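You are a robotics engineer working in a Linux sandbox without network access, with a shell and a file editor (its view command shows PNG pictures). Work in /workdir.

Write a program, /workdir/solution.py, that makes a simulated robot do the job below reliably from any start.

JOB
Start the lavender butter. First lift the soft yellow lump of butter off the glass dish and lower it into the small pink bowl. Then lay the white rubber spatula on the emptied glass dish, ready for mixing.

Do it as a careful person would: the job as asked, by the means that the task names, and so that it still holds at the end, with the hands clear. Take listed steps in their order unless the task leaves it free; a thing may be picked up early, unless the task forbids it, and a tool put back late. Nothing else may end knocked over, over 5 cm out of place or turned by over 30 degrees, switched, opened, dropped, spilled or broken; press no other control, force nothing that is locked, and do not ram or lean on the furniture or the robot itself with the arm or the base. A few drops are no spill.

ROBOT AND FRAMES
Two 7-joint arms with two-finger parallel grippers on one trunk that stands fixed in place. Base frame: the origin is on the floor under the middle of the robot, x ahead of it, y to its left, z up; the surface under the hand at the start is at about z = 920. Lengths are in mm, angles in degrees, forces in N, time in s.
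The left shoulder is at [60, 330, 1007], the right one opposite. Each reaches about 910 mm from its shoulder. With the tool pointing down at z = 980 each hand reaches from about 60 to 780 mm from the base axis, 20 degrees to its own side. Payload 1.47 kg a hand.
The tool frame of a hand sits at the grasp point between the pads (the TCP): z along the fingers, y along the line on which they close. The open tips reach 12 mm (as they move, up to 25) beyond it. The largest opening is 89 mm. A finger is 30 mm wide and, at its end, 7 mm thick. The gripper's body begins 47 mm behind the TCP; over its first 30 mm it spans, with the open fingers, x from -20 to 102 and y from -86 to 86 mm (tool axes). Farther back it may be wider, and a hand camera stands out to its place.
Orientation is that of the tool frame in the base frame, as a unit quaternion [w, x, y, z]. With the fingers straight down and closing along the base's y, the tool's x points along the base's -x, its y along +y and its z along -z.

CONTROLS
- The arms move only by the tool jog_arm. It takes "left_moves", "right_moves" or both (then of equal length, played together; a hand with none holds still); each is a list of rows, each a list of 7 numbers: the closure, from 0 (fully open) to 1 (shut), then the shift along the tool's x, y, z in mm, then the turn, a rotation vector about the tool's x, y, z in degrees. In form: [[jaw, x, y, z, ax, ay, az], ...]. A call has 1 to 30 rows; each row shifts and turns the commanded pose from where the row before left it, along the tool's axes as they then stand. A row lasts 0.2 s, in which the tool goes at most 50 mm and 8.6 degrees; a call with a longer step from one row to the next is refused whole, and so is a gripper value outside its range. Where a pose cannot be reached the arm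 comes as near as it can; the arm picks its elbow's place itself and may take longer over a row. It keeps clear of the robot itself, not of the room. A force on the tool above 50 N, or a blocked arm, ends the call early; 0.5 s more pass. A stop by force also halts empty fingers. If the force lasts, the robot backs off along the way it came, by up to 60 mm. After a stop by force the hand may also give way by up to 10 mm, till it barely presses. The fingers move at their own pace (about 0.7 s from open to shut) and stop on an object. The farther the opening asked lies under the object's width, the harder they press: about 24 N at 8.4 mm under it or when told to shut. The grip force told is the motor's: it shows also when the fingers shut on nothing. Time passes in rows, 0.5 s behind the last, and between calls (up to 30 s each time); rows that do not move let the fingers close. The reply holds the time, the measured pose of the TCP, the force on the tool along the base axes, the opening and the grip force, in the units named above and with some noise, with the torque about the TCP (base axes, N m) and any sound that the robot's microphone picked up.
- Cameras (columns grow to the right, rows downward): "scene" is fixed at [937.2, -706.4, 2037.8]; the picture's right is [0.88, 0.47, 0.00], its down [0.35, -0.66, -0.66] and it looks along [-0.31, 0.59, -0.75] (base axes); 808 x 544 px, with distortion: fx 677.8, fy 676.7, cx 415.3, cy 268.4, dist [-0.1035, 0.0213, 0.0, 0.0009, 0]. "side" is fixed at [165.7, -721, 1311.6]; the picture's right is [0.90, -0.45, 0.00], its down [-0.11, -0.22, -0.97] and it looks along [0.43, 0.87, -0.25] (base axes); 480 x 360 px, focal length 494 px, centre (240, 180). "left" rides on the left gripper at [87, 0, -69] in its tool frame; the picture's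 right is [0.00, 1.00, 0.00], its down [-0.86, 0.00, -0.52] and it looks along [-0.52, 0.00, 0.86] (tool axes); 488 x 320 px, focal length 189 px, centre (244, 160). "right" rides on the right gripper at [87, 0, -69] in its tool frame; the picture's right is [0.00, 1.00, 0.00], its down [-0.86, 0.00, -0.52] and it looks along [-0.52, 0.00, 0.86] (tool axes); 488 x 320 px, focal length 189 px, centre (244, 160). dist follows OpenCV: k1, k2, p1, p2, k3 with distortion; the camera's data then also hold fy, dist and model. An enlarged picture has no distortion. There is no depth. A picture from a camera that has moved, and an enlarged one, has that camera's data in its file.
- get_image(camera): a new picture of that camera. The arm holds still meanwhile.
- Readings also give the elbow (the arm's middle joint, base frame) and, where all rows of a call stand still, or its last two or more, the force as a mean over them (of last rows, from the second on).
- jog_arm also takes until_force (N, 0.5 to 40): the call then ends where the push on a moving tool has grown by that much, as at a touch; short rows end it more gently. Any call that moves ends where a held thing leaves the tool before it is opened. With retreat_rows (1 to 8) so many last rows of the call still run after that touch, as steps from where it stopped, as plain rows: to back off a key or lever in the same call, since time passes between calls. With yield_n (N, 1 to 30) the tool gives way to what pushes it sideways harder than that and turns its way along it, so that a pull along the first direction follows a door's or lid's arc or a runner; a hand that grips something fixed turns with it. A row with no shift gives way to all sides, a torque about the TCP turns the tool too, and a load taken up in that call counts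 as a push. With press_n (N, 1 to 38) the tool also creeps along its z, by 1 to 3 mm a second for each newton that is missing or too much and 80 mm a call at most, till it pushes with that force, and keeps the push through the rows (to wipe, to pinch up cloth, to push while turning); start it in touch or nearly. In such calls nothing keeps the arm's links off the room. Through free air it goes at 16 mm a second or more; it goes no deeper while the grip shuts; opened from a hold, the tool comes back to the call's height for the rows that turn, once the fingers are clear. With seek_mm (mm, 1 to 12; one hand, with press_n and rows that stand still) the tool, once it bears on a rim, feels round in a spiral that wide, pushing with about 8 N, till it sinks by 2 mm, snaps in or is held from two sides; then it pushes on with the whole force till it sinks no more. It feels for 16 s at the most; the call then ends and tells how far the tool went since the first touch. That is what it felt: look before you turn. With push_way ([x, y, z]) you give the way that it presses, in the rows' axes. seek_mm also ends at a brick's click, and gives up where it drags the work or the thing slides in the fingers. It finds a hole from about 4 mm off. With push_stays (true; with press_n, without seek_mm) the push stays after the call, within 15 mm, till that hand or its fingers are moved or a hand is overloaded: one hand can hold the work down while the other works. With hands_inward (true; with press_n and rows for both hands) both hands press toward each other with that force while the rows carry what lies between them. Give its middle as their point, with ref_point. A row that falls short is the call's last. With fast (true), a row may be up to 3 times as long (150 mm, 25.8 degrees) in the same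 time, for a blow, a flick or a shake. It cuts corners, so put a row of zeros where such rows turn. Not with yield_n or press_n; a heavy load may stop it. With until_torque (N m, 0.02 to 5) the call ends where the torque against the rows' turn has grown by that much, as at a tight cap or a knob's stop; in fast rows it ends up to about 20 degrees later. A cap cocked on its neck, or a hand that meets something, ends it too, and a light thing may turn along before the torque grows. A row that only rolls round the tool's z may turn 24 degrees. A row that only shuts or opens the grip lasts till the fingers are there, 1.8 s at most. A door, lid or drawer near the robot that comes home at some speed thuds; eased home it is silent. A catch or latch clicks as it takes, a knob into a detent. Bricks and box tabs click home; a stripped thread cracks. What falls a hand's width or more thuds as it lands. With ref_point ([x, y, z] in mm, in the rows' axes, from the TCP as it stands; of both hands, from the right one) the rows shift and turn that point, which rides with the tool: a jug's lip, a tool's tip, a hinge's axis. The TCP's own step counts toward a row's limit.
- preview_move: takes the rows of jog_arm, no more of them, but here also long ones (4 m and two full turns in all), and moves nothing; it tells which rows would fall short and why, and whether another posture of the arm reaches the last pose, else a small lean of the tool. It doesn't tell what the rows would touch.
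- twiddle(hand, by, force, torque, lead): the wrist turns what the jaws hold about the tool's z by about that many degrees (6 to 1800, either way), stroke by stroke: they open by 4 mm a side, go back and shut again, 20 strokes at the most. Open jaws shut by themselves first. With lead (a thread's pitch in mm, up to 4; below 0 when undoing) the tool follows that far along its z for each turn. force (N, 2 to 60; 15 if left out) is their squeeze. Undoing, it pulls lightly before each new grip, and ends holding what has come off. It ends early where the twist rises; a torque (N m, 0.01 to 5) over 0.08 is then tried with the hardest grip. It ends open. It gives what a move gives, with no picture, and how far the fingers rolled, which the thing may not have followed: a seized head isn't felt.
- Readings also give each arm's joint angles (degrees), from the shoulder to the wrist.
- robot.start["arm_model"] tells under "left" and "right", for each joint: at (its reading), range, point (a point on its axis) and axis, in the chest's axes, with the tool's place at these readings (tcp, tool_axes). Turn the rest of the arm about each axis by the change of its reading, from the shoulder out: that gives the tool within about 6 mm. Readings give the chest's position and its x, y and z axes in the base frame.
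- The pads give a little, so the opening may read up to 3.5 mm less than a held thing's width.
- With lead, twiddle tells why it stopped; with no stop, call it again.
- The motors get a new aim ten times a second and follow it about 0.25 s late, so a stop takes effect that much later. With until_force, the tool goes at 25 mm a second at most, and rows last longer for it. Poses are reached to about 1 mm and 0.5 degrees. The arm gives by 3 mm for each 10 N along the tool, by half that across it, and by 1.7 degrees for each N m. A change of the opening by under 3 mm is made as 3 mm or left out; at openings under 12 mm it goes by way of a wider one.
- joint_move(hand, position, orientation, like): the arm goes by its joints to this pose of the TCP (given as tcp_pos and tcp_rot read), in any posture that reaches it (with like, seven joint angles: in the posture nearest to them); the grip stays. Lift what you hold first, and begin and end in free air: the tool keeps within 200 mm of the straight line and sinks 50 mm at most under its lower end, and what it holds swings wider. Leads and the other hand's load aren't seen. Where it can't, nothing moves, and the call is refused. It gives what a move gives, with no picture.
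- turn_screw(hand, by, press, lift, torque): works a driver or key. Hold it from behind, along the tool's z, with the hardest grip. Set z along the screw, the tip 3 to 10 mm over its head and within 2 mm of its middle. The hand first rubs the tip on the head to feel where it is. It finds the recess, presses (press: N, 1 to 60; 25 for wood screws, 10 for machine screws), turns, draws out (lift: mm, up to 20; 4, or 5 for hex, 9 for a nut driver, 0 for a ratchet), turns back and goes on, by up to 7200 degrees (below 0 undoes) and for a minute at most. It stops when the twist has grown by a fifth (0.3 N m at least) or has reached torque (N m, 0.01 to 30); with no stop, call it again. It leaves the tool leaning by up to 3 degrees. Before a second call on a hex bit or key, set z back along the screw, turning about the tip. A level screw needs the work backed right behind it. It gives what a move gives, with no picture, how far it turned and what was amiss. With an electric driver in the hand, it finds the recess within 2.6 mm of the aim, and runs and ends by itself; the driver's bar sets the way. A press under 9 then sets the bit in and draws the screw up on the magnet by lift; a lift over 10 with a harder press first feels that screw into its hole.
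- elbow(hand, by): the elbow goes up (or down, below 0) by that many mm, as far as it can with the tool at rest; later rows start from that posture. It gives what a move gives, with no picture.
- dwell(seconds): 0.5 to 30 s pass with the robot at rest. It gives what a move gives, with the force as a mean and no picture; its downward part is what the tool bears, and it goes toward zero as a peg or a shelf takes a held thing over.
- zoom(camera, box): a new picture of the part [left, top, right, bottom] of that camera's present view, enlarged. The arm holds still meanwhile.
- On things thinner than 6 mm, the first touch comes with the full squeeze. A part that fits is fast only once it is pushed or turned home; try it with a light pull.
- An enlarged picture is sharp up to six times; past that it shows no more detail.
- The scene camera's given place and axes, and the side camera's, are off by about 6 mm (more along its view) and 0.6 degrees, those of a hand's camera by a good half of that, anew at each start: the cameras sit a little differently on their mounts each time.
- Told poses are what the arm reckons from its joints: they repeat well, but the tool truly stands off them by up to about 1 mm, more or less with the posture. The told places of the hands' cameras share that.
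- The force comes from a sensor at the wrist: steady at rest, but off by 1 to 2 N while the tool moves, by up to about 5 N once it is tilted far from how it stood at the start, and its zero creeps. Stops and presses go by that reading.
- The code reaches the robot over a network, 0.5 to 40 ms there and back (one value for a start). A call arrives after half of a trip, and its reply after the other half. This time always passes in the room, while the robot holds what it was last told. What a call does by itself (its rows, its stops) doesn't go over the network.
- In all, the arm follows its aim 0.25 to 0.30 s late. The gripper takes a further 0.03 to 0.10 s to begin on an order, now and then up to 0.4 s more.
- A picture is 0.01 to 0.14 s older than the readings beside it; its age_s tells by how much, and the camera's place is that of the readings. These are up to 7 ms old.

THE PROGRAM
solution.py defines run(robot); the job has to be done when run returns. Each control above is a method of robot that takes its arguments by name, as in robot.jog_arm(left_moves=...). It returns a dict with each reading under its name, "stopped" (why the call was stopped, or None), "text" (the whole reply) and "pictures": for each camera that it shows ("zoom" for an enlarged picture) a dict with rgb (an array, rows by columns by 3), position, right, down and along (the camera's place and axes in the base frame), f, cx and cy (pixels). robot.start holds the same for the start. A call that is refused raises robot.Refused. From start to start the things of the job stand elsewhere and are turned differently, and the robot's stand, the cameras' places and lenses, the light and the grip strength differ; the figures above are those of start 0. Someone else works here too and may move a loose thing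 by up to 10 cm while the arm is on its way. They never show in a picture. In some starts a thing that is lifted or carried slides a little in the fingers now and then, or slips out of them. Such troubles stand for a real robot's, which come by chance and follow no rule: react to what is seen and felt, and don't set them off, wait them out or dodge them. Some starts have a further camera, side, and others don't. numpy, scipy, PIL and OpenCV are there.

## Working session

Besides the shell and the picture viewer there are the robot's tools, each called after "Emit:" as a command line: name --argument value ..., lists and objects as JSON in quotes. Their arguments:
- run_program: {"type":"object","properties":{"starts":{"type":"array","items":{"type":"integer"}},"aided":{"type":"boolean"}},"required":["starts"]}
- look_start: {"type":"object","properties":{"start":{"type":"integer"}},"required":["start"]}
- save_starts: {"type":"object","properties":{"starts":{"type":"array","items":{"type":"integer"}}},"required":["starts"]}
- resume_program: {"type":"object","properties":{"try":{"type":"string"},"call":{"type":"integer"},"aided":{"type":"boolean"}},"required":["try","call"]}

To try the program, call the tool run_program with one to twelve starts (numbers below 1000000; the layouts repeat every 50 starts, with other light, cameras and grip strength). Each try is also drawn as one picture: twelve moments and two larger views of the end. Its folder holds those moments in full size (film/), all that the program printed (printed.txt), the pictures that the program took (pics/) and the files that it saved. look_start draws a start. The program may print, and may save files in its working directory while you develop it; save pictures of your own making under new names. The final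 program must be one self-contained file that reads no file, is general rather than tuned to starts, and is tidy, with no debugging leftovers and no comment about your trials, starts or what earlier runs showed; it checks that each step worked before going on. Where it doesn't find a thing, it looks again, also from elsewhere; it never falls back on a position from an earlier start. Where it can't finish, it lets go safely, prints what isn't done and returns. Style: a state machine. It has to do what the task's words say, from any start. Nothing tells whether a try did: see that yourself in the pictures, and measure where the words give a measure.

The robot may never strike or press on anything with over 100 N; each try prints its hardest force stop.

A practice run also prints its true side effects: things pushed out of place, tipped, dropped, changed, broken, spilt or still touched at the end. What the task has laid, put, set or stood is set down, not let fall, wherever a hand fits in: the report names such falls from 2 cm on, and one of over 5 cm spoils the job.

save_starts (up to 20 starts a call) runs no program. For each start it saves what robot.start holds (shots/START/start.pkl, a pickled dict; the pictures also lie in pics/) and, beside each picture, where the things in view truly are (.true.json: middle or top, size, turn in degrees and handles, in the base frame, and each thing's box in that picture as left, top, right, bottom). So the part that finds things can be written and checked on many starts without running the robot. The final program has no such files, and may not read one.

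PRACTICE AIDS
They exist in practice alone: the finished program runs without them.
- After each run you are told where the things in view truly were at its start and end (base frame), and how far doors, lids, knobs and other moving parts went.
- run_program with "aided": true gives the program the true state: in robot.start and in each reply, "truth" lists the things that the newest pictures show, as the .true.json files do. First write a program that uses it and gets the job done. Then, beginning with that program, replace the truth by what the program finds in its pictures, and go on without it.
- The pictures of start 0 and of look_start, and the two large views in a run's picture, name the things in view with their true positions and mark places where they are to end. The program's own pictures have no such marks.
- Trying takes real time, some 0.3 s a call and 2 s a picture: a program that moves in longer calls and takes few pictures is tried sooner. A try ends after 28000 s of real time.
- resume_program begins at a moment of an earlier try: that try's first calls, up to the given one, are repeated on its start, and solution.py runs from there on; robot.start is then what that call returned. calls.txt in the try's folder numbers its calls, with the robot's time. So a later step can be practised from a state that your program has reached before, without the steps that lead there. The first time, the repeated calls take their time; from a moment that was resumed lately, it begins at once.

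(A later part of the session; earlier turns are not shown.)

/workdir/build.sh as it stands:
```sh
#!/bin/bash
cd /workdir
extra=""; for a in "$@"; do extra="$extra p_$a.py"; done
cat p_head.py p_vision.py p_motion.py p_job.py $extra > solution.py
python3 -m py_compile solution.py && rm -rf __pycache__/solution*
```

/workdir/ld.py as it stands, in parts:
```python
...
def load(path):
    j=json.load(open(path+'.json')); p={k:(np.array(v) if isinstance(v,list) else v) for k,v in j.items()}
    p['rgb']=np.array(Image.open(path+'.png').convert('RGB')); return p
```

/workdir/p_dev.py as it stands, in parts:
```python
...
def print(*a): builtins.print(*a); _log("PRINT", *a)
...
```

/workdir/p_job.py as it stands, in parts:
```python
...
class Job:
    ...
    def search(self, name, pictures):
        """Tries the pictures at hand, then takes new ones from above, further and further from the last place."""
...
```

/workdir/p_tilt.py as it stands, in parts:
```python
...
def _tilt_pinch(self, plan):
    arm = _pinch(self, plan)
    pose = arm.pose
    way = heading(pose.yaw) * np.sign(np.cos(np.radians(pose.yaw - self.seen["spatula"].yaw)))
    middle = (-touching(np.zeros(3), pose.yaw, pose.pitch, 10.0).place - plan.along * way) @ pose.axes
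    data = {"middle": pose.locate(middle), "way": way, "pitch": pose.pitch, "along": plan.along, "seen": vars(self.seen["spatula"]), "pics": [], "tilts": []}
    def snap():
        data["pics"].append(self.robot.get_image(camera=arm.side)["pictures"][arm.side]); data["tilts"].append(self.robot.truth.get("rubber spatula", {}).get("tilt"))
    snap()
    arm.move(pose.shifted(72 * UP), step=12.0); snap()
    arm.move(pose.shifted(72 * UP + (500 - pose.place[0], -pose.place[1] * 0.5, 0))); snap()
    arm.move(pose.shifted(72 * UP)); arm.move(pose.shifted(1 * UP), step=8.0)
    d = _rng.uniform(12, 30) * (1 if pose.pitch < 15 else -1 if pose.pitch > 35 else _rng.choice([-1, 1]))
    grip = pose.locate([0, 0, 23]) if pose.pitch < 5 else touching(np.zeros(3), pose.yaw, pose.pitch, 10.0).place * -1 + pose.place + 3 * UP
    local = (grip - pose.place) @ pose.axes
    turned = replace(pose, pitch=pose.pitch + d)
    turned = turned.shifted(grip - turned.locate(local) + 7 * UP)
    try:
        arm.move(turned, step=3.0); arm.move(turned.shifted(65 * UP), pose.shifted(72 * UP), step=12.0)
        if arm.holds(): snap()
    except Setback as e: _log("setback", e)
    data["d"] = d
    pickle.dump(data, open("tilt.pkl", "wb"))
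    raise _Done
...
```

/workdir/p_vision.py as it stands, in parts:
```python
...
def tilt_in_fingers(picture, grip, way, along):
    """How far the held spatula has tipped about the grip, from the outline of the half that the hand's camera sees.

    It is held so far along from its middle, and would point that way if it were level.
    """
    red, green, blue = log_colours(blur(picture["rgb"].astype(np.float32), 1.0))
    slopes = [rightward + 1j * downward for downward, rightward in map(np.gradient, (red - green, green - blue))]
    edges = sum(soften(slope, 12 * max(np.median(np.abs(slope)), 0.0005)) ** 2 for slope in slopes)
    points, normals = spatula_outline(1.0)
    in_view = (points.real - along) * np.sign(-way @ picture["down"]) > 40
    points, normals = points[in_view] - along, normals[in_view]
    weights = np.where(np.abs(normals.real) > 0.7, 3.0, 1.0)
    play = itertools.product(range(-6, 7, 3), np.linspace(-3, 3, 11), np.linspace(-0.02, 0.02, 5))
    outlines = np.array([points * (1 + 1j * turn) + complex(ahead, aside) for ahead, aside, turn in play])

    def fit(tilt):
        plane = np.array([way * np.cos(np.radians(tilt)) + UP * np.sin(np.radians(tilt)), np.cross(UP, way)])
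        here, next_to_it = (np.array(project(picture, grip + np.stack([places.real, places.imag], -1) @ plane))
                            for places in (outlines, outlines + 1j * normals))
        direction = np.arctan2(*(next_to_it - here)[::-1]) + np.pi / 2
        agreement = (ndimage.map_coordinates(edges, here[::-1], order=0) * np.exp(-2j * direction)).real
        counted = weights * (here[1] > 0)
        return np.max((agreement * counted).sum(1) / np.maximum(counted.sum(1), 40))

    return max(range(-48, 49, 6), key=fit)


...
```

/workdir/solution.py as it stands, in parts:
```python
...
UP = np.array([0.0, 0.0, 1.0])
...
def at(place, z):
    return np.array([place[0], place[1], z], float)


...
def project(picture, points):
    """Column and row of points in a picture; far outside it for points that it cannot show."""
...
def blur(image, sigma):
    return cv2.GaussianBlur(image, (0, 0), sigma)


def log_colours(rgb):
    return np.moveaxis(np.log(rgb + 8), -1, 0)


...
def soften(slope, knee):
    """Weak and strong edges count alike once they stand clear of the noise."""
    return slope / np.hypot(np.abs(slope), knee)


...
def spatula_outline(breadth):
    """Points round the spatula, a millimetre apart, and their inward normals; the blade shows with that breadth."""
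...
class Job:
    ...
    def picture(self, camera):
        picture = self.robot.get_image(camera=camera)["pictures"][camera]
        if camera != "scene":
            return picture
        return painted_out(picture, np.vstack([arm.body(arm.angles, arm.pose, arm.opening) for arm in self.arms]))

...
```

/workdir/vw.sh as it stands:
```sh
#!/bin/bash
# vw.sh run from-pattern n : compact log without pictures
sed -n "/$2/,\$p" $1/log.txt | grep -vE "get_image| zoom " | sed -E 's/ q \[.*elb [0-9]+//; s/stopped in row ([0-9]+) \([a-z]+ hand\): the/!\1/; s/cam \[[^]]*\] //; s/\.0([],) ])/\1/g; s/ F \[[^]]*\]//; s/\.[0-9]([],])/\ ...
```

View /workdir/v.png

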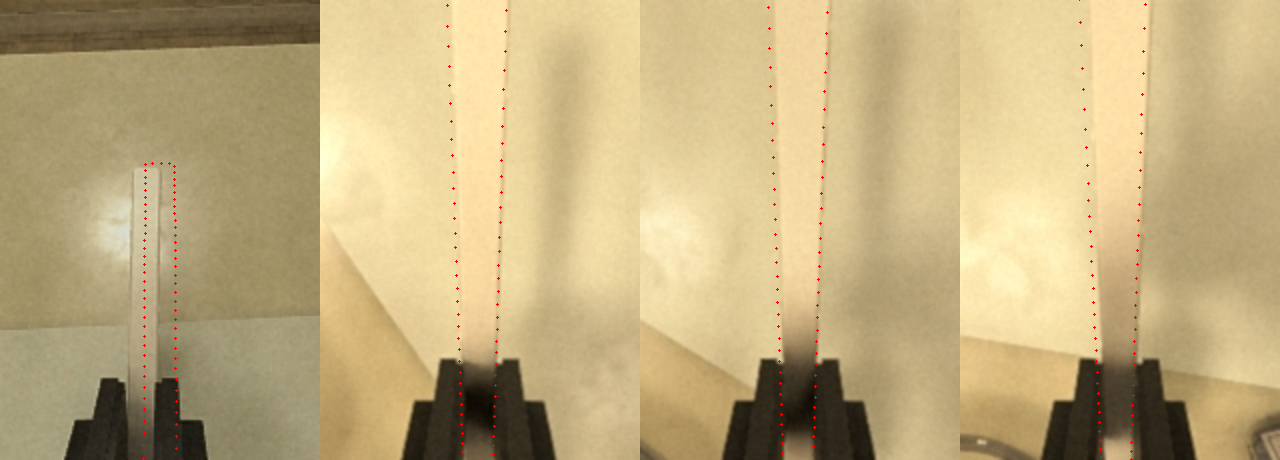

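```bash
cd /workdir && export OMP_NUM_THREADS=1 OPENBLAS_NUM_THREADS=1; cat > d9.py <<'E'
from solution import *
import pickle,time
from multiprocessing import Pool
T=np.arange(-42,43,6)
def tif(picture, grip, way, along, knee, lw, wend, pw):
    red, green, blue = log_colours(blur(picture["rgb"].astype(np.float32), 1.0))
    slopes = [rightward + 1j * downward for downward, rightward in map(np.gradient, (red - green, green - blue, red+green+blue))]
    edges = sum(w*soften(slope, knee * max(np.median(np.abs(slope)), 0.0005)) ** 2 for slope,w in zip(slopes,(1,1,lw)))
    points, normals = spatula_outline(1.0)
    in_view = (points.real - along) * np.sign(-way @ picture["down"]) > 40
    points, normals = points[in_view] - along, normals[in_view]
    weights = np.where(np.abs(normals.real) > 0.7, wend, 1.0)
    play = itertools.product(range(-6, 7, 3), np.linspace(-8, 8, 27), np.linspace(-0.02, 0.02, 5))
    outlines = np.array([points * (1 + 1j * turn) + complex(ahead, aside) for ahead, aside, turn in play])
    def fit(tilt):
        plane = np.array([way * np.cos(np.radians(tilt)) + UP * np.sin(np.radians(tilt)), np.cross(UP, way)])
        here, next_to_it = (np.array(project(picture, grip + np.stack([places.real, places.imag], -1) @ plane))
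                            for places in (outlines, outlines + 1j * normals))
        direction = np.arctan2(*(next_to_it - here)[::-1]) + np.pi / 2
        agreement = (ndimage.map_coordinates(edges, here[::-1], order=0) * np.exp(-2j * direction)).real
        sides=[]
        for side in (points.imag>0, points.imag<=0):
            counted = weights * (here[1] > 0) * side
            sides.append((agreement * counted).sum(1) / np.maximum(counted.sum(1), 25))
        return np.max(np.maximum(sides,0).prod(0))**0.5
    return np.array([fit(t) for t in T])
S=pickle.load(open('held.pkl','rb'))
def one(a):
    cfg,i=a; n,p,g,w,al,t=S[i]; s=tif(p,g,w,al,*cfg); return n,t,T[s.argmax()],s[abs(T)>12].max()/s[abs(T)<=12].max()
for cfg in [(12,0,3,0),(6,0,3,0),(8,0.5,3,0),(8,0.5,5,0)]:
    R=Pool(2).map(one,[(cfg,i) for i in range(len(S))])
    lv=[r for r in R if r[1]<6]
    print(cfg,'level worst',[(r[0][-3:],int(r[2]),round(float(r[3]),2)) for r in sorted(lv,key=lambda r:-r[3])[:4]],'\n   tilted',[(r[1],int(r[2]),round(float(r[3]),2)) for r in sorted(R,key=lambda r:r[1]) if r[1]>=6])
E
time python3 d9.py
```

```text
(12, 0, 3, 0) level worst [('264', -36, 1.83), ('268', -42, 1.05), ('260', 12, 0.95), ('273', 0, 0.92)] 
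   tilted [(10, 12, 0.77), (11, -12, 0.64), (11, 6, 0.46), (14, 12, 0.86), (16, 6, 0.48), (16, 24, 1.65), (17, -18, 1.06), (19, 18, 1.17), (20, 18, 1.24), (21, 12, 0.74), (26, -30, 2.98)]
(6, 0, 3, 0) level worst [('264', -36, 1.22), ('260', 12, 0.94), ('256', 12, 0.92), ('273', 0, 0.87)] 
   tilted [(10, 12, 0.79), (11, -12, 0.71), (11, 6, 0.46), (14, 12, 0.91), (16, 6, 0.53), (16, 24, 1.45), (17, -18, 1.01), (19, 18, 1.14), (20, 18, 1.15), (21, 12, 0.79), (26, -30, 3.05)]
(8, 0.5, 3, 0) level worst [('264', -36, 1.12), ('260', 12, 0.96), ('256', -6, 0.91), ('273', 0, 0.91)] 
   tilted [(10, 12, 0.88), (11, -6, 0.58), (11, 6, 0.47), (14, 12, 0.96), (16, 6, 0.52), (16, 24, 1.5), (17, -6, 0.84), (19, 30, 1.44), (20, 18, 1.23), (21, 12, 0.73), (26, -36, 3.29)]
(8, 0.5, 5, 0) level worst [('264', -36, 1.8), ('260', 12, 0.96), ('256', 12, 0.95), ('273', 0, 0.84)] 
   tilted [(10, 12, 0.88), (11, -6, 0.58), (11, 6, 0.6), (14, 12, 0.86), (16, 12, 0.64), (16, 24, 1.5), (17, -6, 0.84), (19, 18, 1.34), (20, 18, 1.05), (21, 12, 0.84), (26, -36, 4.09)]
real	0m25.845s
user	0m30.802s
sys	0m18.473s
```

```bash
cd /workdir && export OMP_NUM_THREADS=1 OPENBLAS_NUM_THREADS=1; python3 - <<'E'
v=open('/workdir/p_vision.py').read()
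v=v.replace("soften(slope, 12 * max(","soften(slope, 6 * max(")
v=v.replace("np.linspace(-3, 3, 11)","np.linspace(-8, 8, 27)")
v=v.replace('''    weights = np.where(np.abs(normals.real) > 0.7, 3.0, 1.0)
''','''    weights = np.where(np.abs(normals.real) > 0.7, 3.0, 1.0)[:, None]
    sides = weights * np.stack([points.imag > 0, points.imag <= 0], -1)
''')
v=v.replace('''        counted = weights * (here[1] > 0)
        return np.max((agreement * counted).sum(1) / np.maximum(counted.sum(1), 40))

    return max(range(-48, 49, 6), key=fit)''','''        by_side = np.maximum(agreement @ sides, 0) / np.maximum((here[1] > 0) @ sides, 25)
        return np.sqrt(by_side.prod(1).max())

    return max(range(-42, 43, 6), key=lambda tilt: fit(tilt) / (1 + abs(tilt) / 100))''')
open('/workdir/p_vision.py','w').write(v)
E
./build.sh; python3 -c "
from solution import *
import pickle,time
S=pickle.load(open('held.pkl','rb')); t0=time.time()
print(sorted((t,tilt_in_fingers(p,g,w,a)) for n,p,g,w,a,t in S), (time.time()-t0)/len(S))"
sed -i 's/d = _rng.uniform(12, 30)/d = _rng.uniform(30, 45)/' p_tilt.py; sed -i 's/arm.move(pose.shifted(72 \* UP + (500.*$/pass/' p_tilt.py; ./build.sh dev tilt
```

```text
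[(0, 0), (0, 6), (1, -36), (1, -6), (1, -6), (1, -6), (1, -6), (1, -6), (1, 0), (1, 0), (1, 0), (1, 0), (1, 0), (1, 0), (1, 0), (1, 0), (1, 0), (1, 0), (1, 0), (1, 0), (1, 0), (1, 6), (1, 6), (2, -6), (2, -6), (2, 0), (2, 0), (2, 0), (2, 0), (2, 6), (3, -6), (3, 0), (4, 0), (4, 0), (10, 12), (11, -6), (11, 6), (14, 12), (16, 6), (16, 18), (17, -12), (19, 18), (20, 18), (21, 12), (26, -30)] 0.24441962242126464
```

Emit:
run_program --starts '[305,306,307,310,315,320,321,322]' --aided true

```text
start 305: the program ran to its end; ended at 79 s after 38 calls; force stops 0; side effects: spatula is still touched; picture: runs/025_start305/film.png
truly, at the start (base frame, mm): butter lump middle [466.0, -10.0, 938.0]; pink bowl top [484.0, 208.0, 927.0], turned 90.0 degrees; rubber spatula middle [648.0, -109.0, 928.0], turned 118.0 degrees; glass dish middle [465.0, -8.0, 935.0], turned 84.0 degrees; jar cap middle [525.0, -209.0, 1032.0], turned 117.0 degrees; teaspoon middle [325.0, 67.0, 928.0], turned -83.0 degrees; lavender sprig middle [423.0, -212.0, 924.0], turned -176.0 degrees; small bowl middle [484.0, 208.0, 957.0], turned 90.0 degrees; lavender jar middle [525.0, -209.0, 976.0], turned 117.0 degrees; dish towel middle [449.0, -304.0, 938.0], its own corners [[524.0, -267.0, 934.0], [523.0, -338.0, 927.0], [542.0, -337.0, 939.0], [554.0, -289.0, 926.0]], 20% lying open; corn cob middle [428.0, 498.0, 1077.0], turned -90.0 degrees
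truly, at the end (base frame, mm): butter lump middle [466.0, -10.0, 938.0]; pink bowl top [484.0, 208.0, 927.0], turned 90.0 degrees; rubber spatula middle [647.0, -43.0, 999.0], turned 110.0 degrees; glass dish middle [465.0, -8.0, 935.0], turned 84.0 degrees; cutting board middle [716.0, -2.0, 922.0], turned 89.0 degrees; jar cap middle [525.0, -209.0, 1032.0], turned 117.0 degrees; corn cob middle [428.0, 498.0, 1077.0], turned -90.0 degrees; lavender jar middle [525.0, -209.0, 976.0], turned 117.0 degrees; corn cob middle [504.0, 526.0, 1076.0], turned 90.0 degrees; lavender sprig middle [633.0, -275.0, 924.0], turned -170.0 degrees; small bowl middle [484.0, 208.0, 957.0], turned 90.0 degrees; grill plate middle [542.0, 528.0, 1048.0], turned 90.0 degrees; chicken drumstick middle [579.0, 447.0, 1066.0]; lavender sprig middle [423.0, -212.0, 924.0], turned -176.0 degrees; large mug middle [626.0, -360.0, 982.0], turned -54.0 degrees; chicken thigh middle [602.0, 618.0, 1066.0]

start 306: the program ran to its end; ended at 62 s after 35 calls; force stops 0; side effects: spatula is still touched; picture: runs/025_start306/film.png
truly, at the start (base frame, mm): butter lump middle [486.0, -76.0, 938.0]; pink bowl top [532.0, 205.0, 927.0], turned -88.0 degrees; rubber spatula middle [741.0, 141.0, 928.0], turned 14.0 degrees; glass dish middle [485.0, -74.0, 935.0], turned 76.0 degrees; jar cap middle [575.0, -259.0, 1032.0], turned 117.0 degrees; corn cob middle [478.0, 448.0, 1077.0], turned -90.0 degrees; lavender sprig middle [473.0, -262.0, 924.0], turned -176.0 degrees; teaspoon middle [375.0, 17.0, 928.0], turned -83.0 degrees; small bowl middle [532.0, 205.0, 957.0], turned -88.0 degrees; lavender jar middle [575.0, -259.0, 976.0], turned 117.0 degrees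; corn cob middle [554.0, 476.0, 1076.0], turned 90.0 degrees; dish towel middle [499.0, -354.0, 938.0], its own corners [[574.0, -317.0, 934.0], [573.0, -388.0, 927.0], [592.0, -387.0, 939.0], [604.0, -340.0, 926.0]], 20% lying open; chicken drumstick middle [629.0, 396.0, 1066.0]; grill plate middle [592.0, 478.0, 1048.0], turned 90.0 degrees; chicken thigh middle [702.0, 391.0, 1065.0]
truly, at the end (base frame, mm): butter lump middle [486.0, -76.0, 938.0]; pink bowl top [532.0, 205.0, 927.0], turned -88.0 degrees; rubber spatula middle [788.0, 79.0, 1011.0], turned 3.0 degrees; glass dish middle [485.0, -74.0, 935.0], turned 76.0 degrees; cutting board middle [766.0, -52.0, 922.0], turned 89.0 degrees; small bowl middle [532.0, 205.0, 957.0], turned -88.0 degrees; chicken thigh middle [702.0, 391.0, 1065.0]; chicken drumstick middle [629.0, 396.0, 1066.0]; jar cap middle [575.0, -259.0, 1032.0], turned 117.0 degrees; dish towel middle [499.0, -354.0, 938.0], its own corners [[574.0, -317.0, 934.0], [573.0, -388.0, 927.0], [592.0, -387.0, 939.0], [604.0, -340.0, 926.0]], 20% lying open; lavender jar middle [575.0, -259.0, 976.0], turned 117.0 degrees; lavender sprig middle [473.0, -262.0, 924.0], turned -176.0 degrees; chicken drumstick middle [709.0, 502.0, 1066.0]; large mug middle [676.0, -410.0, 982.0], turned -54.0 degrees; lavender sprig middle [683.0, -325.0, 924.0], turned -170.0 degrees; teaspoon middle [375.0, 17.0, 928.0], turned -83.0 degrees

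start 307: the program ran to its end; ended at 45 s after 23 calls; force stops 0; side effects: spatula is still touched; picture: runs/025_start307/film.png
truly, at the start (base frame, mm): butter lump middle [503.0, -85.0, 938.0]; pink bowl top [534.0, 158.0, 927.0], turned 90.0 degrees; rubber spatula middle [677.0, -100.0, 928.0], turned -63.0 degrees; glass dish middle [504.0, -87.0, 935.0], turned -87.0 degrees; teaspoon middle [375.0, 17.0, 928.0], turned -83.0 degrees; jar cap middle [575.0, -259.0, 1032.0], turned 117.0 degrees; small bowl middle [534.0, 158.0, 957.0], turned 90.0 degrees; corn cob middle [478.0, 448.0, 1077.0], turned -90.0 degrees; lavender sprig middle [473.0, -262.0, 924.0], turned -176.0 degrees
truly, at the end (base frame, mm): butter lump middle [503.0, -85.0, 938.0]; pink bowl top [534.0, 158.0, 927.0], turned 90.0 degrees; rubber spatula middle [671.0, -101.0, 998.0], turned -63.0 degrees; glass dish middle [504.0, -87.0, 935.0], turned -87.0 degrees; cutting board middle [766.0, -52.0, 922.0], turned 89.0 degrees; jar cap middle [575.0, -259.0, 1032.0], turned 117.0 degrees; lavender jar middle [575.0, -259.0, 976.0], turned 117.0 degrees; corn cob middle [478.0, 448.0, 1077.0], turned -90.0 degrees; lavender sprig middle [683.0, -325.0, 924.0], turned -170.0 degrees; corn cob middle [554.0, 476.0, 1076.0], turned 90.0 degrees; lavender sprig middle [473.0, -262.0, 924.0], turned -176.0 degrees; large mug middle [676.0, -410.0, 982.0], turned -54.0 degrees; small bowl middle [534.0, 158.0, 957.0], turned 90.0 degrees; dish towel middle [499.0, -354.0, 938.0], its own corners [[574.0, -317.0, 934.0], [573.0, -388.0, 927.0], [592.0, -387.0, 939.0], [604.0, -339.0, 926.0]], 20% lying open; grill plate middle [592.0, 478.0, 1048.0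], turned 90.0 degrees; chicken drumstick middle [629.0, 397.0, 1066.0]

start 310: the program ran to its end; ended at 84 s after 45 calls; force stops 0; side effects: spatula is still touched; picture: runs/025_start310/film.png
truly, at the start (base frame, mm): butter lump middle [486.0, -76.0, 938.0]; pink bowl top [525.0, 199.0, 927.0], turned 88.0 degrees; rubber spatula middle [798.0, -33.0, 928.0], turned -170.0 degrees; glass dish middle [485.0, -74.0, 935.0], turned 76.0 degrees; corn cob middle [478.0, 448.0, 1077.0], turned -90.0 degrees; small bowl middle [525.0, 199.0, 957.0], turned 88.0 degrees; teaspoon middle [375.0, 17.0, 928.0], turned -83.0 degrees; corn cob middle [554.0, 476.0, 1076.0], turned 90.0 degrees; chicken drumstick middle [629.0, 396.0, 1066.0]; jar cap middle [575.0, -259.0, 1032.0], turned 117.0 degrees; grill plate middle [592.0, 478.0, 1048.0], turned 90.0 degrees; lavender sprig middle [473.0, -262.0, 924.0], turned -176.0 degrees; chicken thigh middle [702.0, 391.0, 1065.0]; lavender jar middle [575.0, -259.0, 976.0], turned 117.0 degrees
truly, at the end (base frame, mm): butter lump middle [486.0, -76.0, 938.0]; pink bowl top [525.0, 199.0, 927.0], turned 88.0 degrees; rubber spatula middle [739.0, 45.0, 992.0], turned 176.0 degrees; glass dish middle [485.0, -74.0, 935.0], turned 76.0 degrees; cutting board middle [766.0, -52.0, 922.0], turned 89.0 degrees; small bowl middle [525.0, 199.0, 957.0], turned 88.0 degrees; jar cap middle [575.0, -259.0, 1032.0], turned 117.0 degrees; lavender jar middle [575.0, -259.0, 976.0], turned 117.0 degrees; chicken thigh middle [702.0, 391.0, 1065.0]; chicken drumstick middle [629.0, 396.0, 1066.0]; teaspoon middle [375.0, 17.0, 928.0], turned -83.0 degrees; dish towel middle [499.0, -354.0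, 938.0], its own corners [[574.0, -317.0, 934.0], [573.0, -388.0, 927.0], [592.0, -387.0, 939.0], [604.0, -340.0, 926.0]], 20% lying open; lavender sprig middle [683.0, -325.0, 924.0], turned -170.0 degrees; lavender sprig middle [473.0, -262.0, 924.0], turned -176.0 degrees; large mug middle [676.0, -410.0, 982.0], turned -54.0 degrees
TAKE_SPATULA: the fingers closed on no spatula

start 315: the program ran to its end; ended at 55 s after 24 calls; force stops 0; side effects: spatula is still touched; picture: runs/025_start315/film.png
truly, at the start (base frame, mm): butter lump middle [536.0, -26.0, 938.0]; pink bowl top [584.0, 208.0, 927.0], turned 90.0 degrees; rubber spatula middle [861.0, 62.0, 928.0], turned 119.0 degrees; glass dish middle [535.0, -24.0, 935.0], turned 76.0 degrees; teaspoon middle [425.0, 67.0, 928.0], turned -83.0 degrees; small bowl middle [584.0, 208.0, 957.0], turned 90.0 degrees; corn cob middle [528.0, 498.0, 1077.0], turned -90.0 degrees; lavender sprig middle [523.0, -212.0, 924.0], turned -176.0 degrees; jar cap middle [625.0, -209.0, 1032.0], turned 117.0 degrees; lavender jar middle [625.0, -209.0, 976.0], turned 117.0 degrees; corn cob middle [604.0, 526.0, 1076.0], turned 90.0 degrees; dish towel middle [549.0, -304.0, 938.0], its own corners [[624.0, -267.0, 934.0], [623.0, -338.0, 927.0], [642.0, -337.0, 939.0], [654.0, -289.0, 926.0]], 20% lying open
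truly, at the end (base frame, mm): butter lump middle [536.0, -26.0, 938.0]; rubber spatula middle [857.0, 71.0, 1006.0], turned 143.0 degrees; glass dish middle [535.0, -24.0, 935.0], turned 76.0 degrees; cutting board middle [816.0, -2.0, 922.0], turned 89.0 degrees; small bowl middle [583.0, 207.0, 957.0], turned 87.0 degrees; jar cap middle [625.0, -209.0, 1032.0], turned 117.0 degrees; lavender jar middle [625.0, -209.0, 976.0], turned 117.0 degrees; chicken thigh middle [752.0, 441.0, 1065.0]; lavender sprig middle [733.0, -275.0, 924.0], turned -170.0 degrees; chicken drumstick middle [679.0, 447.0, 1066.0]; dish towel middle [549.0, -304.0, 938.0], its own corners [[624.0, -267.0, 934.0], [623.0, -338.0, 927.0], [642.0, -337.0, 939.0], [654.0, -289.0, 926.0]], 20% lying open; teaspoon middle [425.0, 67.0, 928.0], turned -83.0 degrees

start 320: the program ran to its end; ended at 69 s after 34 calls; force stops 0; side effects: spatula is still touched; picture: runs/025_start320/film.png
truly, at the start (base frame, mm): butter lump middle [486.0, -76.0, 938.0]; pink bowl top [540.0, 199.0, 927.0], turned -88.0 degrees; rubber spatula middle [788.0, 123.0, 928.0], turned -85.0 degrees; glass dish middle [485.0, -74.0, 935.0], turned 76.0 degrees; corn cob middle [478.0, 448.0, 1077.0], turned -90.0 degrees; small bowl middle [540.0, 199.0, 957.0], turned -88.0 degrees; teaspoon middle [375.0, 17.0, 928.0], turned -83.0 degrees; corn cob middle [554.0, 476.0, 1076.0], turned 90.0 degrees; chicken drumstick middle [629.0, 397.0, 1066.0]; jar cap middle [575.0, -259.0, 1032.0], turned 117.0 degrees; lavender sprig middle [473.0, -262.0, 924.0], turned -176.0 degrees; grill plate middle [592.0, 478.0, 1048.0], turned 90.0 degrees; lavender jar middle [575.0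, -259.0, 976.0], turned 117.0 degrees; chicken thigh middle [702.0, 391.0, 1065.0]
truly, at the end (base frame, mm): butter lump middle [486.0, -76.0, 938.0]; pink bowl top [540.0, 199.0, 927.0], turned -88.0 degrees; rubber spatula middle [692.0, 124.0, 992.0], turned -119.0 degrees; glass dish middle [485.0, -74.0, 935.0], turned 76.0 degrees; small bowl middle [540.0, 199.0, 957.0], turned -88.0 degrees; cutting board middle [766.0, -52.0, 922.0], turned 89.0 degrees; chicken thigh middle [702.0, 391.0, 1065.0]; chicken drumstick middle [629.0, 397.0, 1066.0]; teaspoon middle [375.0, 17.0, 928.0], turned -83.0 degrees; electric grill middle [592.0, 478.0, 980.0], turned 90.0 degrees; grill plate middle [592.0, 478.0, 1048.0], turned 90.0 degrees; corn cob middle [554.0, 476.0, 1076.0], turned 90.0 degrees; chicken drumstick middle [709.0, 502.0, 1066.0]; jar cap middle [575.0, -259.0, 1032.0], turned 117.0 degrees; dish towel middle [499.0, -354.0, 938.0], its own corners [[574.0, -317.0, 934.0], [573.0, -388.0, 927.0], [592.0, -387.0, 939.0], [604.0, -339.0, 926.0]], 20% lying open; lavender jar middle [575.0, -259.0, 976.0], turned 117.0 degrees

start 321: the program ran to its end; ended at 51 s after 24 calls; force stops 0; side effects: spatula is still touched; picture: runs/025_start321/film.png
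truly, at the start (base frame, mm): butter lump middle [486.0, -26.0, 938.0]; pink bowl top [534.0, 208.0, 927.0], turned 90.0 degrees; rubber spatula middle [660.0, -9.0, 928.0], turned 92.0 degrees; glass dish middle [485.0, -24.0, 935.0], turned 76.0 degrees; jar cap middle [575.0, -209.0, 1032.0], turned 117.0 degrees; teaspoon middle [375.0, 67.0, 928.0], turned -83.0 degrees; lavender sprig middle [473.0, -212.0, 924.0], turned -176.0 degrees; lavender jar middle [575.0, -209.0, 976.0], turned 117.0 degrees; small bowl middle [534.0, 208.0, 957.0], turned 90.0 degrees; dish towel middle [499.0, -304.0, 938.0], its own corners [[574.0, -267.0, 934.0], [573.0, -338.0, 927.0], [592.0, -337.0, 939.0], [604.0, -289.0, 926.0]], 20% lying open
truly, at the end (base frame, mm): butter lump middle [486.0, -26.0, 938.0]; pink bowl top [534.0, 208.0, 927.0], turned 90.0 degrees; rubber spatula middle [648.0, -1.0, 1000.0], turned 92.0 degrees; glass dish middle [485.0, -24.0, 935.0], turned 76.0 degrees; cutting board middle [766.0, -2.0, 922.0], turned 89.0 degrees; jar cap middle [575.0, -209.0, 1032.0], turned 117.0 degrees; lavender jar middle [575.0, -209.0, 976.0], turned 117.0 degrees; small bowl middle [534.0, 208.0, 957.0], turned 90.0 degrees; teaspoon middle [375.0, 67.0, 928.0], turned -83.0 degrees; lavender sprig middle [683.0, -275.0, 924.0], turned -170.0 degrees; lavender sprig middle [473.0, -212.0, 924.0], turned -176.0 degrees; dish towel middle [499.0, -304.0, 938.0], its own corners [[574.0, -267.0, 934.0], [573.0, -338.0, 927.0], [592.0, -337.0, 939.0], [604.0, -289.0, 926.0]], 20% lying open; large mug middle [676.0, -360.0, 982.0], turned -54.0 degrees; chicken drumstick middle [629.0, 447.0, 1066.0]; chicken thigh middle [702.0, 441.0, 1065.0]

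start 322: the program ran to its end; ended at 95 s after 45 calls; force stops 0; side effects: spatula is still touched; picture: runs/025_start322/film.png
truly, at the start (base frame, mm): butter lump middle [486.0, -26.0, 938.0]; pink bowl top [516.0, 220.0, 927.0], turned 90.0 degrees; rubber spatula middle [857.0, 164.0, 928.0], turned -53.0 degrees; glass dish middle [485.0, -24.0, 935.0], turned 76.0 degrees; jar cap middle [575.0, -209.0, 1032.0], turned 117.0 degrees; teaspoon middle [375.0, 67.0, 928.0], turned -83.0 degrees; lavender sprig middle [473.0, -212.0, 924.0], turned -176.0 degrees; lavender jar middle [575.0, -209.0, 976.0], turned 117.0 degrees; small bowl middle [516.0, 220.0, 957.0], turned 90.0 degrees
truly, at the end (base frame, mm): butter lump middle [486.0, -26.0, 938.0]; pink bowl top [516.0, 220.0, 927.0], turned 90.0 degrees; rubber spatula middle [677.0, 115.0, 997.0], turned -92.0 degrees; glass dish middle [485.0, -24.0, 935.0], turned 76.0 degrees; cutting board middle [752.0, -12.0, 922.0], turned 91.0 degrees; small bowl middle [516.0, 220.0, 957.0], turned 90.0 degrees; teaspoon middle [375.0, 67.0, 928.0], turned -83.0 degrees; jar cap middle [575.0, -209.0, 1032.0], turned 117.0 degrees; lavender jar middle [575.0, -209.0, 976.0], turned 117.0 degrees; chicken thigh middle [702.0, 441.0, 1065.0]; chicken drumstick middle [629.0, 447.0, 1066.0]; lavender sprig middle [683.0, -277.0, 924.0], turned -172.0 degrees; lavender sprig middle [473.0, -212.0, 924.0], turned -176.0 degrees; dish towel middle [499.0, -304.0, 938.0], its own corners [[574.0, -267.0, 934.0], [573.0, -338.0, 927.0], [592.0, -337.0, 939.0], [604.0, -289.0, 926.0]], 20% lying open; electric grill middle [592.0, 528.0, 980.0], turned 90.0 degrees; grill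 plate middle [592.0, 528.0, 1048.0], turned 90.0 degrees
```

```bash
cd /workdir && export OMP_NUM_THREADS=1 OPENBLAS_NUM_THREADS=1; ./build.sh; python3 -c "
from solution import *
import pickle,glob
for f in sorted(glob.glob('runs/025*/tilt.pkl')):
    d=pickle.load(open(f,'rb')); g=at(d['middle']+d['along']*d['way'],d['middle'][2]+3)
    print(f[14:17],round(d['pitch']),[(t,tilt_in_fingers({**d['pics'][0],'rgb':p['rgb']},g,d['way'],d['along'])) for p,t in list(zip(d['pics'],d['tilts']))[1:]])
"; ./vw.sh runs/025_start322 "plan" 70 | grep -v "find" | cut -c1-120; grep -h "cutting board" -r runs/025_start322/*.txt | head -3
```

```text
305 0 [(1, 0), (22, 12)]
306 30 [(4, 6), (34, -36)]
307 0 [(1, -12), (37, -42)]
310 15 [(4, 0), (25, 24)]
315 40 [(3, 0), (33, -30)]
320 10 [(2, 6), (34, 36)]
321 5 [(4, -6), (32, -12)]
322 0 [(1, -6), (33, -36)]
   plan left [870, 162, 952] 26 50 open 24 along 0 DRAW110 cost 10.3 0.1 room 35 31 top 1280 stretch 627 cpu 1.5
6 t21 jog l n29 f ask89 [819, 134, 1001] [26, 50, -0] w 88.8 0 
   plan left [876, 159, 951] 26 55 open 24 along 0 DRAW110 cost 8.8 0 room 35 35 top 1002 stretch 624 cpu 0.7
8 t23.8 jog l n2 f ask89 [820, 132, 994] [25, 55, 0] w 88.8 0.1 
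   plan left [877, 158, 951] 26 55 open 24 along 0 DRAW110 cost 8.8 0 room 35 35 top 994 stretch 626 cpu 0.7
10 t26.6 jog l n1 f ask24 [821, 130, 993] [25, 55, 0] w 23.6 0 
11 t29.9 jog l n14 f4 ask24 [877, 158, 962] [26, 55, 0] w 23.6 0 
12 t31.7 jog l n18 f2.5 ask24 [877, 158, 950] [26, 55, -0] w 23.6 0.1 !6 force 
   felt None -0.5 pitch 55
14 t39.2 jog l n1 f ask24 [877, 158, 952] [26, 55, -0] w 23.6 0.2 
15 t41.9 jog l n11 f ask24 [777, 110, 953] [26, 55, 0] w 23.6 0.1 
   TRUE rubber spatula [772, 126, 928] -71 4 [921, 935]
16 t42.9 jog l n2 f ask24 [782, 113, 992] [26, 54, 0] w 23.6 0.1 
   plan left [848, 127, 948] 26 45 open 70 along 0 DRAW110 cost 6.3 0 room 35 35 top 1001 stretch 628 cpu 1.1
17 t45.2 jog l n3 f ask89 [800, 103, 1001] [26, 44, -0] w 88.8 0 
   plan left [819, 113, 948] 19 35 open 70 along 0 DRAW109 cost 4.9 0 room 35 35 top 1009 stretch 620 cpu 0.7
19 t48.4 jog l n3 f ask89 [777, 99, 1009] [18, 35, 0] w 88.8 0.1 
   plan left [819, 114, 948] 19 35 open 70 along 0 DRAW109 cost 4.8 0 room 35 35 top 1010 stretch 619 cpu 0.7
21 t51.6 jog l n1 f ask70 [778, 100, 1008] [19, 34, -0] w 69.6 0 
22 t54.7 jog l n13 f4 ask70 [819, 114, 959] [18, 35, 0] w 69.6 0.1 
23 t56.5 jog l n18 f2.5 ask70 [819, 114, 947] [18, 34, 0] w 69.6 0.1 !6 force 
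   felt None -0.2 pitch 35
25 t62.5 jog l n1 f ask70 [819, 113, 950] [18, 35, 0] w 69.6 0 
26 t65.2 jog l n11 f ask70 [715, 78, 949] [18, 35, 0] w 69.6 0 
   TRUE rubber spatula [692, 108, 928] -92 1 [922, 934]
27 t66.2 jog l n2 f ask70 [720, 80, 989] [18, 35, 0] w 69.6 0.1 
   plan left [711, 90, 948] -71 5 open 50 along 12  cost 0.9 1.5 room 35 21 top 1023 stretch 632 cpu 0.7
28 t70.8 jog l n17 f ask89 [690, 102, 1022] [-71, 5, 0] w 88.8 0 
   plan left [690, 98, 947] -92 0 open 50 along 12  cost 0.2 0.4 room 35 28 top 1022 stretch 624 cpu 0.7
30 t73.9 jog l n4 f ask89 [674, 103, 1023] [-91, 0, -0] w 88.8 0 
   plan left [692, 98, 947] -92 0 open 50 along 12  cost 0 0.4 room 35 28 top 1023 stretch 626 cpu 0.7
32 t76.8 jog l n1 f ask50 [674, 103, 1022] [-92, -0, -0] w 49.6 0.1 
33 t80.2 jog l n14 f4 ask50 [692, 99, 958] [-91, -0, 0] w 49.6 0.1 
34 t82 jog l n18 f2.5 ask50 [691, 98, 946] [-91, -0, 0] w 49.6 0.7 !6 force 
   felt None -0.1 pitch 0
36 t83.8 jog l n1 f ask50 [692, 99, 950] [-91, -0, 0] w 49.6 0.1 
37 t84.9 jog l n1 f ask0 [691, 99, 949] [-91, -0, 0] w 10.8 27.7 
39 t86.7 jog l n6 f ask0 [675, 104, 1020] [-92, -0, 0] w 10.8 28 
   TRUE rubber spatula [676, 113, 999] -92 1 [994, 1005]
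41 t87.4 jog l n1 f ask0 [677, 105, 1022] [-91, -0, 0] w 10.8 27.7 
   TRUE rubber spatula [678, 114, 1001] -92 1 [995, 1006]
42 t90 jog l n10 f ask0 [692, 98, 951] [-91, -0, 0] w 10.8 28.7 
   TRUE rubber spatula [693, 108, 929] -92 1 [924, 935]
43 t91.7 jog l n6 f ask0 [692, 112, 952] [-92, 34, 0] w 10.8 28.1 
44 t94.6 jog l n12 f ask0 [676, 105, 1020] [-91, 0, 0] w 10.8 28.3 
   TRUE rubber spatula [677, 115, 997] -92 33 [933, 1061]
```

```bash
cd /workdir && python3 - <<'E'
import glob,re,ast
for f in sorted(glob.glob('runs/0*/log.txt')):
    if int(f[5:8])<13: continue
    L=open(f).read().split('\n'); plan=None
    for i,l in enumerate(L):
        if '   plan' in l: plan=l
        if 'felt' in l and 'DRAW' in plan:
            J=[x for x in L[i:i+12] if ' jog ' in x][:3]
            g=lambda x:(ast.literal_eval(re.search(r'(\[.*?\])',x)[1])[2], ast.literal_eval(re.search(r'F (\[.*?\])',x)[1]))
            t=[x for x in L[:i] if ' jog ' in x][-1]
            if ' n1 ' in J[0] and len(J)==3: print(f[5:-8],re.search(r'(\d+) open (\S+)',plan).groups(),l.split()[2],'touch',g(t),'up',g(J[0]),'end',g(J[1]),'after',g(J[2])[1])
E
ls runs/025_start322; head -c 600 runs/025_start322/calls.txt
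```

```text
013_start14 ('55', '70.0') 3.0 touch (949.9, [-0.5, 0.3, 0.1]) up (950.1, [-0.5, 0.1, 0.0]) end (950.5, [0.8, -0.7, 2.9]) after [-0.6, 0.2, 0.0]
013_start14 ('35', '70.0') 0.5 touch (948.2, [-0.3, -0.2, 1.0]) up (950.4, [-0.4, 0.1, 0.2]) end (950.8, [-0.1, -0.3, 0.5]) after [-0.4, 0.0, 0.2]
016_start53 ('20', '70.0') 20.3 touch (966.8, [-1.1, -1.4, 0.2]) up (969.0, [-0.8, -0.8, -0.7]) end (969.3, [-0.4, -0.3, 0.0]) after [-0.7, -0.5, -0.4]
016_start58 ('50', '70.0') 0.2 touch (947.6, [-0.1, -0.1, 0.5]) up (949.8, [0.2, -0.3, -0.4]) end (950.1, [1.5, -0.3, 1.6]) after [0.5, -0.2, -0.3]
016_start58 ('0', '70.0') -4.1 touch (942.4, [-0.3, -0.2, 0.9]) up (944.3, [-0.2, -0.1, 0.2]) end (945.0, [1.8, 1.2, 2.7]) after [-0.2, -0.1, -0.4]
016_start68 ('5', '70.0') -30.1 touch (940.6, [-0.1, 0.1, 0.9]) up (942.7, [0.2, 0.0, -0.3]) end (942.9, [1.0, -0.7, 0.1]) after [0.2, -0.2, -0.3]
016_start70 ('35', '70.0') 0.3 touch (948.0, [-0.1, -0.1, 0.9]) up (950.5, [-0.4, -0.1, -0.1]) end (951.0, [0.1, -0.2, 0.7]) after [-0.4, -0.4, -0.1]
017_start112 ('45', '24') -1.6 touch (950.6, [-1.3, -0.9, 1.5]) up (952.9, [-1.3, -0.6, 0.8]) end (953.5, [-0.6, -0.5, 1.6]) after [-1.1, -0.7, 0.3]
017_start51 ('45', '24') 1.4 touch (953.6, [0.2, -0.1, 0.6]) up (956.0, [0.1, 0.1, -0.1]) end (955.7, [0.1, 0.2, -0.2]) after [0.2, 0.1, 0.1]
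017_start54 ('25', '24') 1.1 touch (954.0, [0.4, -0.2, 0.3]) up (956.3, [0.1, 0.2, -0.5]) end (956.1, [0.4, -0.2, -0.5]) after [0.3, 0.2, -0.4]
017_start58 ('35', '24') 0.2 touch (953.2, [0.4, 0.1, 0.6]) up (955.3, [0.5, -0.2, -0.5]) end (954.8, [0.6, 0.0, -0.3]) after [0.5, -0.2, -0.4]
017_start62 ('55', '24') -1.5 touch (949.1, [-0.9, 0.3, 0.8]) up (951.0, [-1.1, 0.3, -0.1]) end (952.0, [-1.0, 0.0, -0.1]) after [-1.0, 0.3, 0.1]
018_start58 ('50', '24') -0.4 touch (951.1, [0.4, -0.2, 0.8]) up (953.8, [0.2, -0.4, 0.6]) end (955.9, [1.6, 0.9, 3.3]) after [0.4, -0.1, 0.4]
019_start114 ('55', '24') -0.7 touch (949.9, [-0.3, 0.3, 0.9]) up (952.0, [-0.1, 0.3, 0.3]) end (953.1, [2.3, -0.1, 3.1]) after [0.0, 0.3, 0.4]
019_start114 ('35', '70') -0.5 touch (947.2, [-0.1, 0.8, 1.0]) up (949.5, [0.2, 0.5, 0.2]) end (949.4, [-0.4, 0.5, 0.7]) after [-0.2, 0.1, -0.2]
019_start115 ('55', '70') 0.7 touch (947.6, [0.5, 0.0, 2.0]) up (950.0, [0.3, 0.1, 1.0]) end (950.2, [2.2, -1.1, 3.6]) after [0.1, 0.1, 1.1]
019_start122 ('50', '24') 0.2 touch (951.7, [-0.3, 0.1, 0.6]) up (954.0, [0.1, 0.1, -0.2]) end (954.9, [1.5, 0.7, 2.5]) after [-0.3, -0.3, 0.5]
019_start122 ('30', '70') 0.2 touch (947.7, [-0.5, 0.4, 1.0]) up (949.8, [0.1, 0.1, 0.0]) end (950.5, [0.4, -0.2, 0.2]) after [0.0, 0.3, 0.0]
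019_start123 ('55', '70') 1.9 touch (948.8, [-0.5, -1.3, -0.2]) up (950.8, [-0.1, -1.5, -1.2]) end (953.2, [2.4, -1.0, 2.2]) after [-0.2, -1.2, -1.4]
019_start162 ('55', '70') -0.3 touch (946.6, [-0.5, -0.1, 0.4]) up (948.9, [0.0, 0.2, -0.5]) end (949.9, [0.6, -0.3, 1.1]) after [0.1, 0.1, -0.5]
020_start158 ('55', '70') -0.1 touch (946.8, [0.1, -0.1, 0.1]) up (948.9, [-0.4, 0.1, -0.5]) end (949.7, [1.0, -0.1, 1.7]) after [-0.4, 0.2, -0.8]
020_start158 ('25', '70') -0.1 touch (947.0, [-0.6, 0.3, 0.5]) up (949.2, [-0.3, 0.0, -0.6]) end (950.5, [0.3, 0.3, 0.2]) after [-0.2, 0.1, -0.5]
021_start208 ('50', '24') 0.2 touch (951.7, [1.1, 2.0, 4.4]) up (953.9, [1.3, 2.2, 3.7]) end (956.1, [3.3, 2.9, 6.4]) after [1.4, 2.0, 3.5]
022_start208 ('55', '70') 0.3 touch (947.2, [0.1, 0.5, 0.9]) up (949.2, [0.1, 0.1, -0.2]) end (950.4, [1.6, 0.5, 2.5]) after [0.0, -0.4, 0.2]
022_start208 ('25', '70') 0.3 touch (947.4, [0.1, 0.0, 0.7]) up (950.0, [-0.2, 0.1, 0.2]) end (949.2, [0.3, 0.2, 0.6]) after [-0.4, 0.2, -0.3]
023_start258 ('50', '70') 0.1 touch (947.5, [-0.1, -0.2, 1.1]) up (950.0, [-0.2, -0.1, 0.4]) end (951.2, [1.1, 0.3, 1.9]) after [-0.5, -0.1, 0.8]
024_start251 ('55', '70') -0.2 touch (946.7, [1.0, 0.7, 1.9]) up (948.6, [1.2, 0.8, 0.9]) end (949.8, [2.0, 0.4, 1.9]) after [1.1, 0.1, 1.0]
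024_start251 ('30', '70') 0.0 touch (947.5, [0.8, 0.3, 1.4]) up (950.1, [0.1, 0.1, 0.6]) end (949.8, [0.7, -0.2, 0.5]) after [0.7, -0.1, 0.6]
024_start262 ('50', '24') 1.0 touch (952.5, [-0.3, 0.0, 0.9]) up (954.8, [-0.4, -0.1, 0.1]) end (955.6, [0.3, 0.0, 0.9]) after [-0.3, -0.2, -0.5]
024_start264 ('55', '24') 1.0 touch (951.6, [0.1, 0.2, 1.3]) up (954.0, [0.1, -0.2, 0.4]) end (953.7, [0.0, 0.0, 0.3]) after [0.2, 0.2, -0.4]
024_start268 ('35', '70') 0.3 touch (948.0, [-0.2, -0.1, 1.0]) up (950.3, [-0.1, 0.1, 0.4]) end (950.4, [1.3, 0.3, 2.1]) after [0.1, 0.4, 0.2]
024_start273 ('55', '70') 1.2 touch (948.1, [-1.6, 1.1, 1.7]) up (950.5, [-1.4, 1.2, 0.8]) end (952.3, [0.7, 2.1, 4.1]) after [-1.8, 1.4, 0.5]
025_start320 ('40', '70') 0.8 touch (948.6, [0.3, -0.4, 0.7]) up (950.9, [0.0, -0.2, 0.0]) end (950.9, [1.2, 0.1, 1.1]) after [0.1, -0.2, 0.1]
025_start322 ('55', '24') -0.5 touch (950.1, [0.7, -0.2, 0.7]) up (952.4, [0.5, -0.1, -0.1]) end (953.3, [1.5, 0.6, 2.3]) after [0.4, 0.2, -0.6]
025_start322 ('35', '70') -0.2 touch (947.5, [0.0, 0.3, 0.6]) up (950.1, [0.4, 0.0, -0.2]) end (949.7, [0.8, -0.1, 0.9]) after [0.1, 0.1, -0.1]
calls.txt
film
film.png
log.txt
pics
printed.txt
solution.py
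tilt.pkl
1 5.1 s joint_move
2 10.2 s joint_move
3 10.2 s get_image
4 10.2 s get_image
5 10.2 s get_image
6 21.0 s jog_arm
7 21.0 s get_image
8 23.8 s jog_arm
9 23.8 s get_image
10 26.6 s jog_arm
11 29.9 s jog_arm
12 31.7 s jog_arm
13 31.7 s get_image
14 39.2 s jog_arm
15 41.9 s jog_arm
16 42.9 s jog_arm
17 45.2 s jog_arm
18 45.2 s get_image
19 48.4 s jog_arm
20 48.4 s get_image
21 51.6 s jog_arm
22 54.7 s jog_arm
23 56.5 s jog_arm
24 56.5 s get_image
25 62.5 s jog_arm
26 65.2 s jog_arm
27 66.2 s jog_arm
28 70.8 s jog_arm
29 70.8 s get_image
30 73.9 s jog_arm
31 73.9 s get_image
32 76.8 s jog_arm
33 80.
```

```bash
cd /workdir; ls; cat build.sh; wc -l p_*.py solution.py
```

```text
__pycache__
bak
build.sh
cl.sh
cov.py
d1.py
d2.py
d3.py
d4.py
d5.py
d6.py
d7.py
d8.py
d9.py
dev.py
ev1.out
ev1.py
g1.py
g1.txt
held.pkl
hm.py
kin.py
ld.py
lg.sh
lib0.py
mont.py
o1.py
o2.py
o3.py
o4.py
o5.py
o6.py
o7.py
o8.py
o9.py
p_dev.py
p_drop.py
p_head.py
p_hook.py
p_job.py
p_motion.py
p_near.py
p_tilt.py
p_vision.py
pics
pics.py
pl.py
reach.py
runs
sh.sh
shots
solution.py
start0
t1.py
t2.py
t3.py
t4.py
tbl.py
v
v.png
vw.sh
#!/bin/bash
cd /workdir
extra=""; for a in "$@"; do extra="$extra p_$a.py"; done
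cat p_head.py p_vision.py p_motion.py p_job.py $extra > solution.py
python3 -m py_compile solution.py && rm -rf __pycache__/solution*
    59 p_dev.py
    19 p_drop.py
    52 p_head.py
    12 p_hook.py
   528 p_job.py
   248 p_motion.py
    23 p_near.py
    36 p_tilt.py
   304 p_vision.py
  1132 solution.py
  2413 total
```

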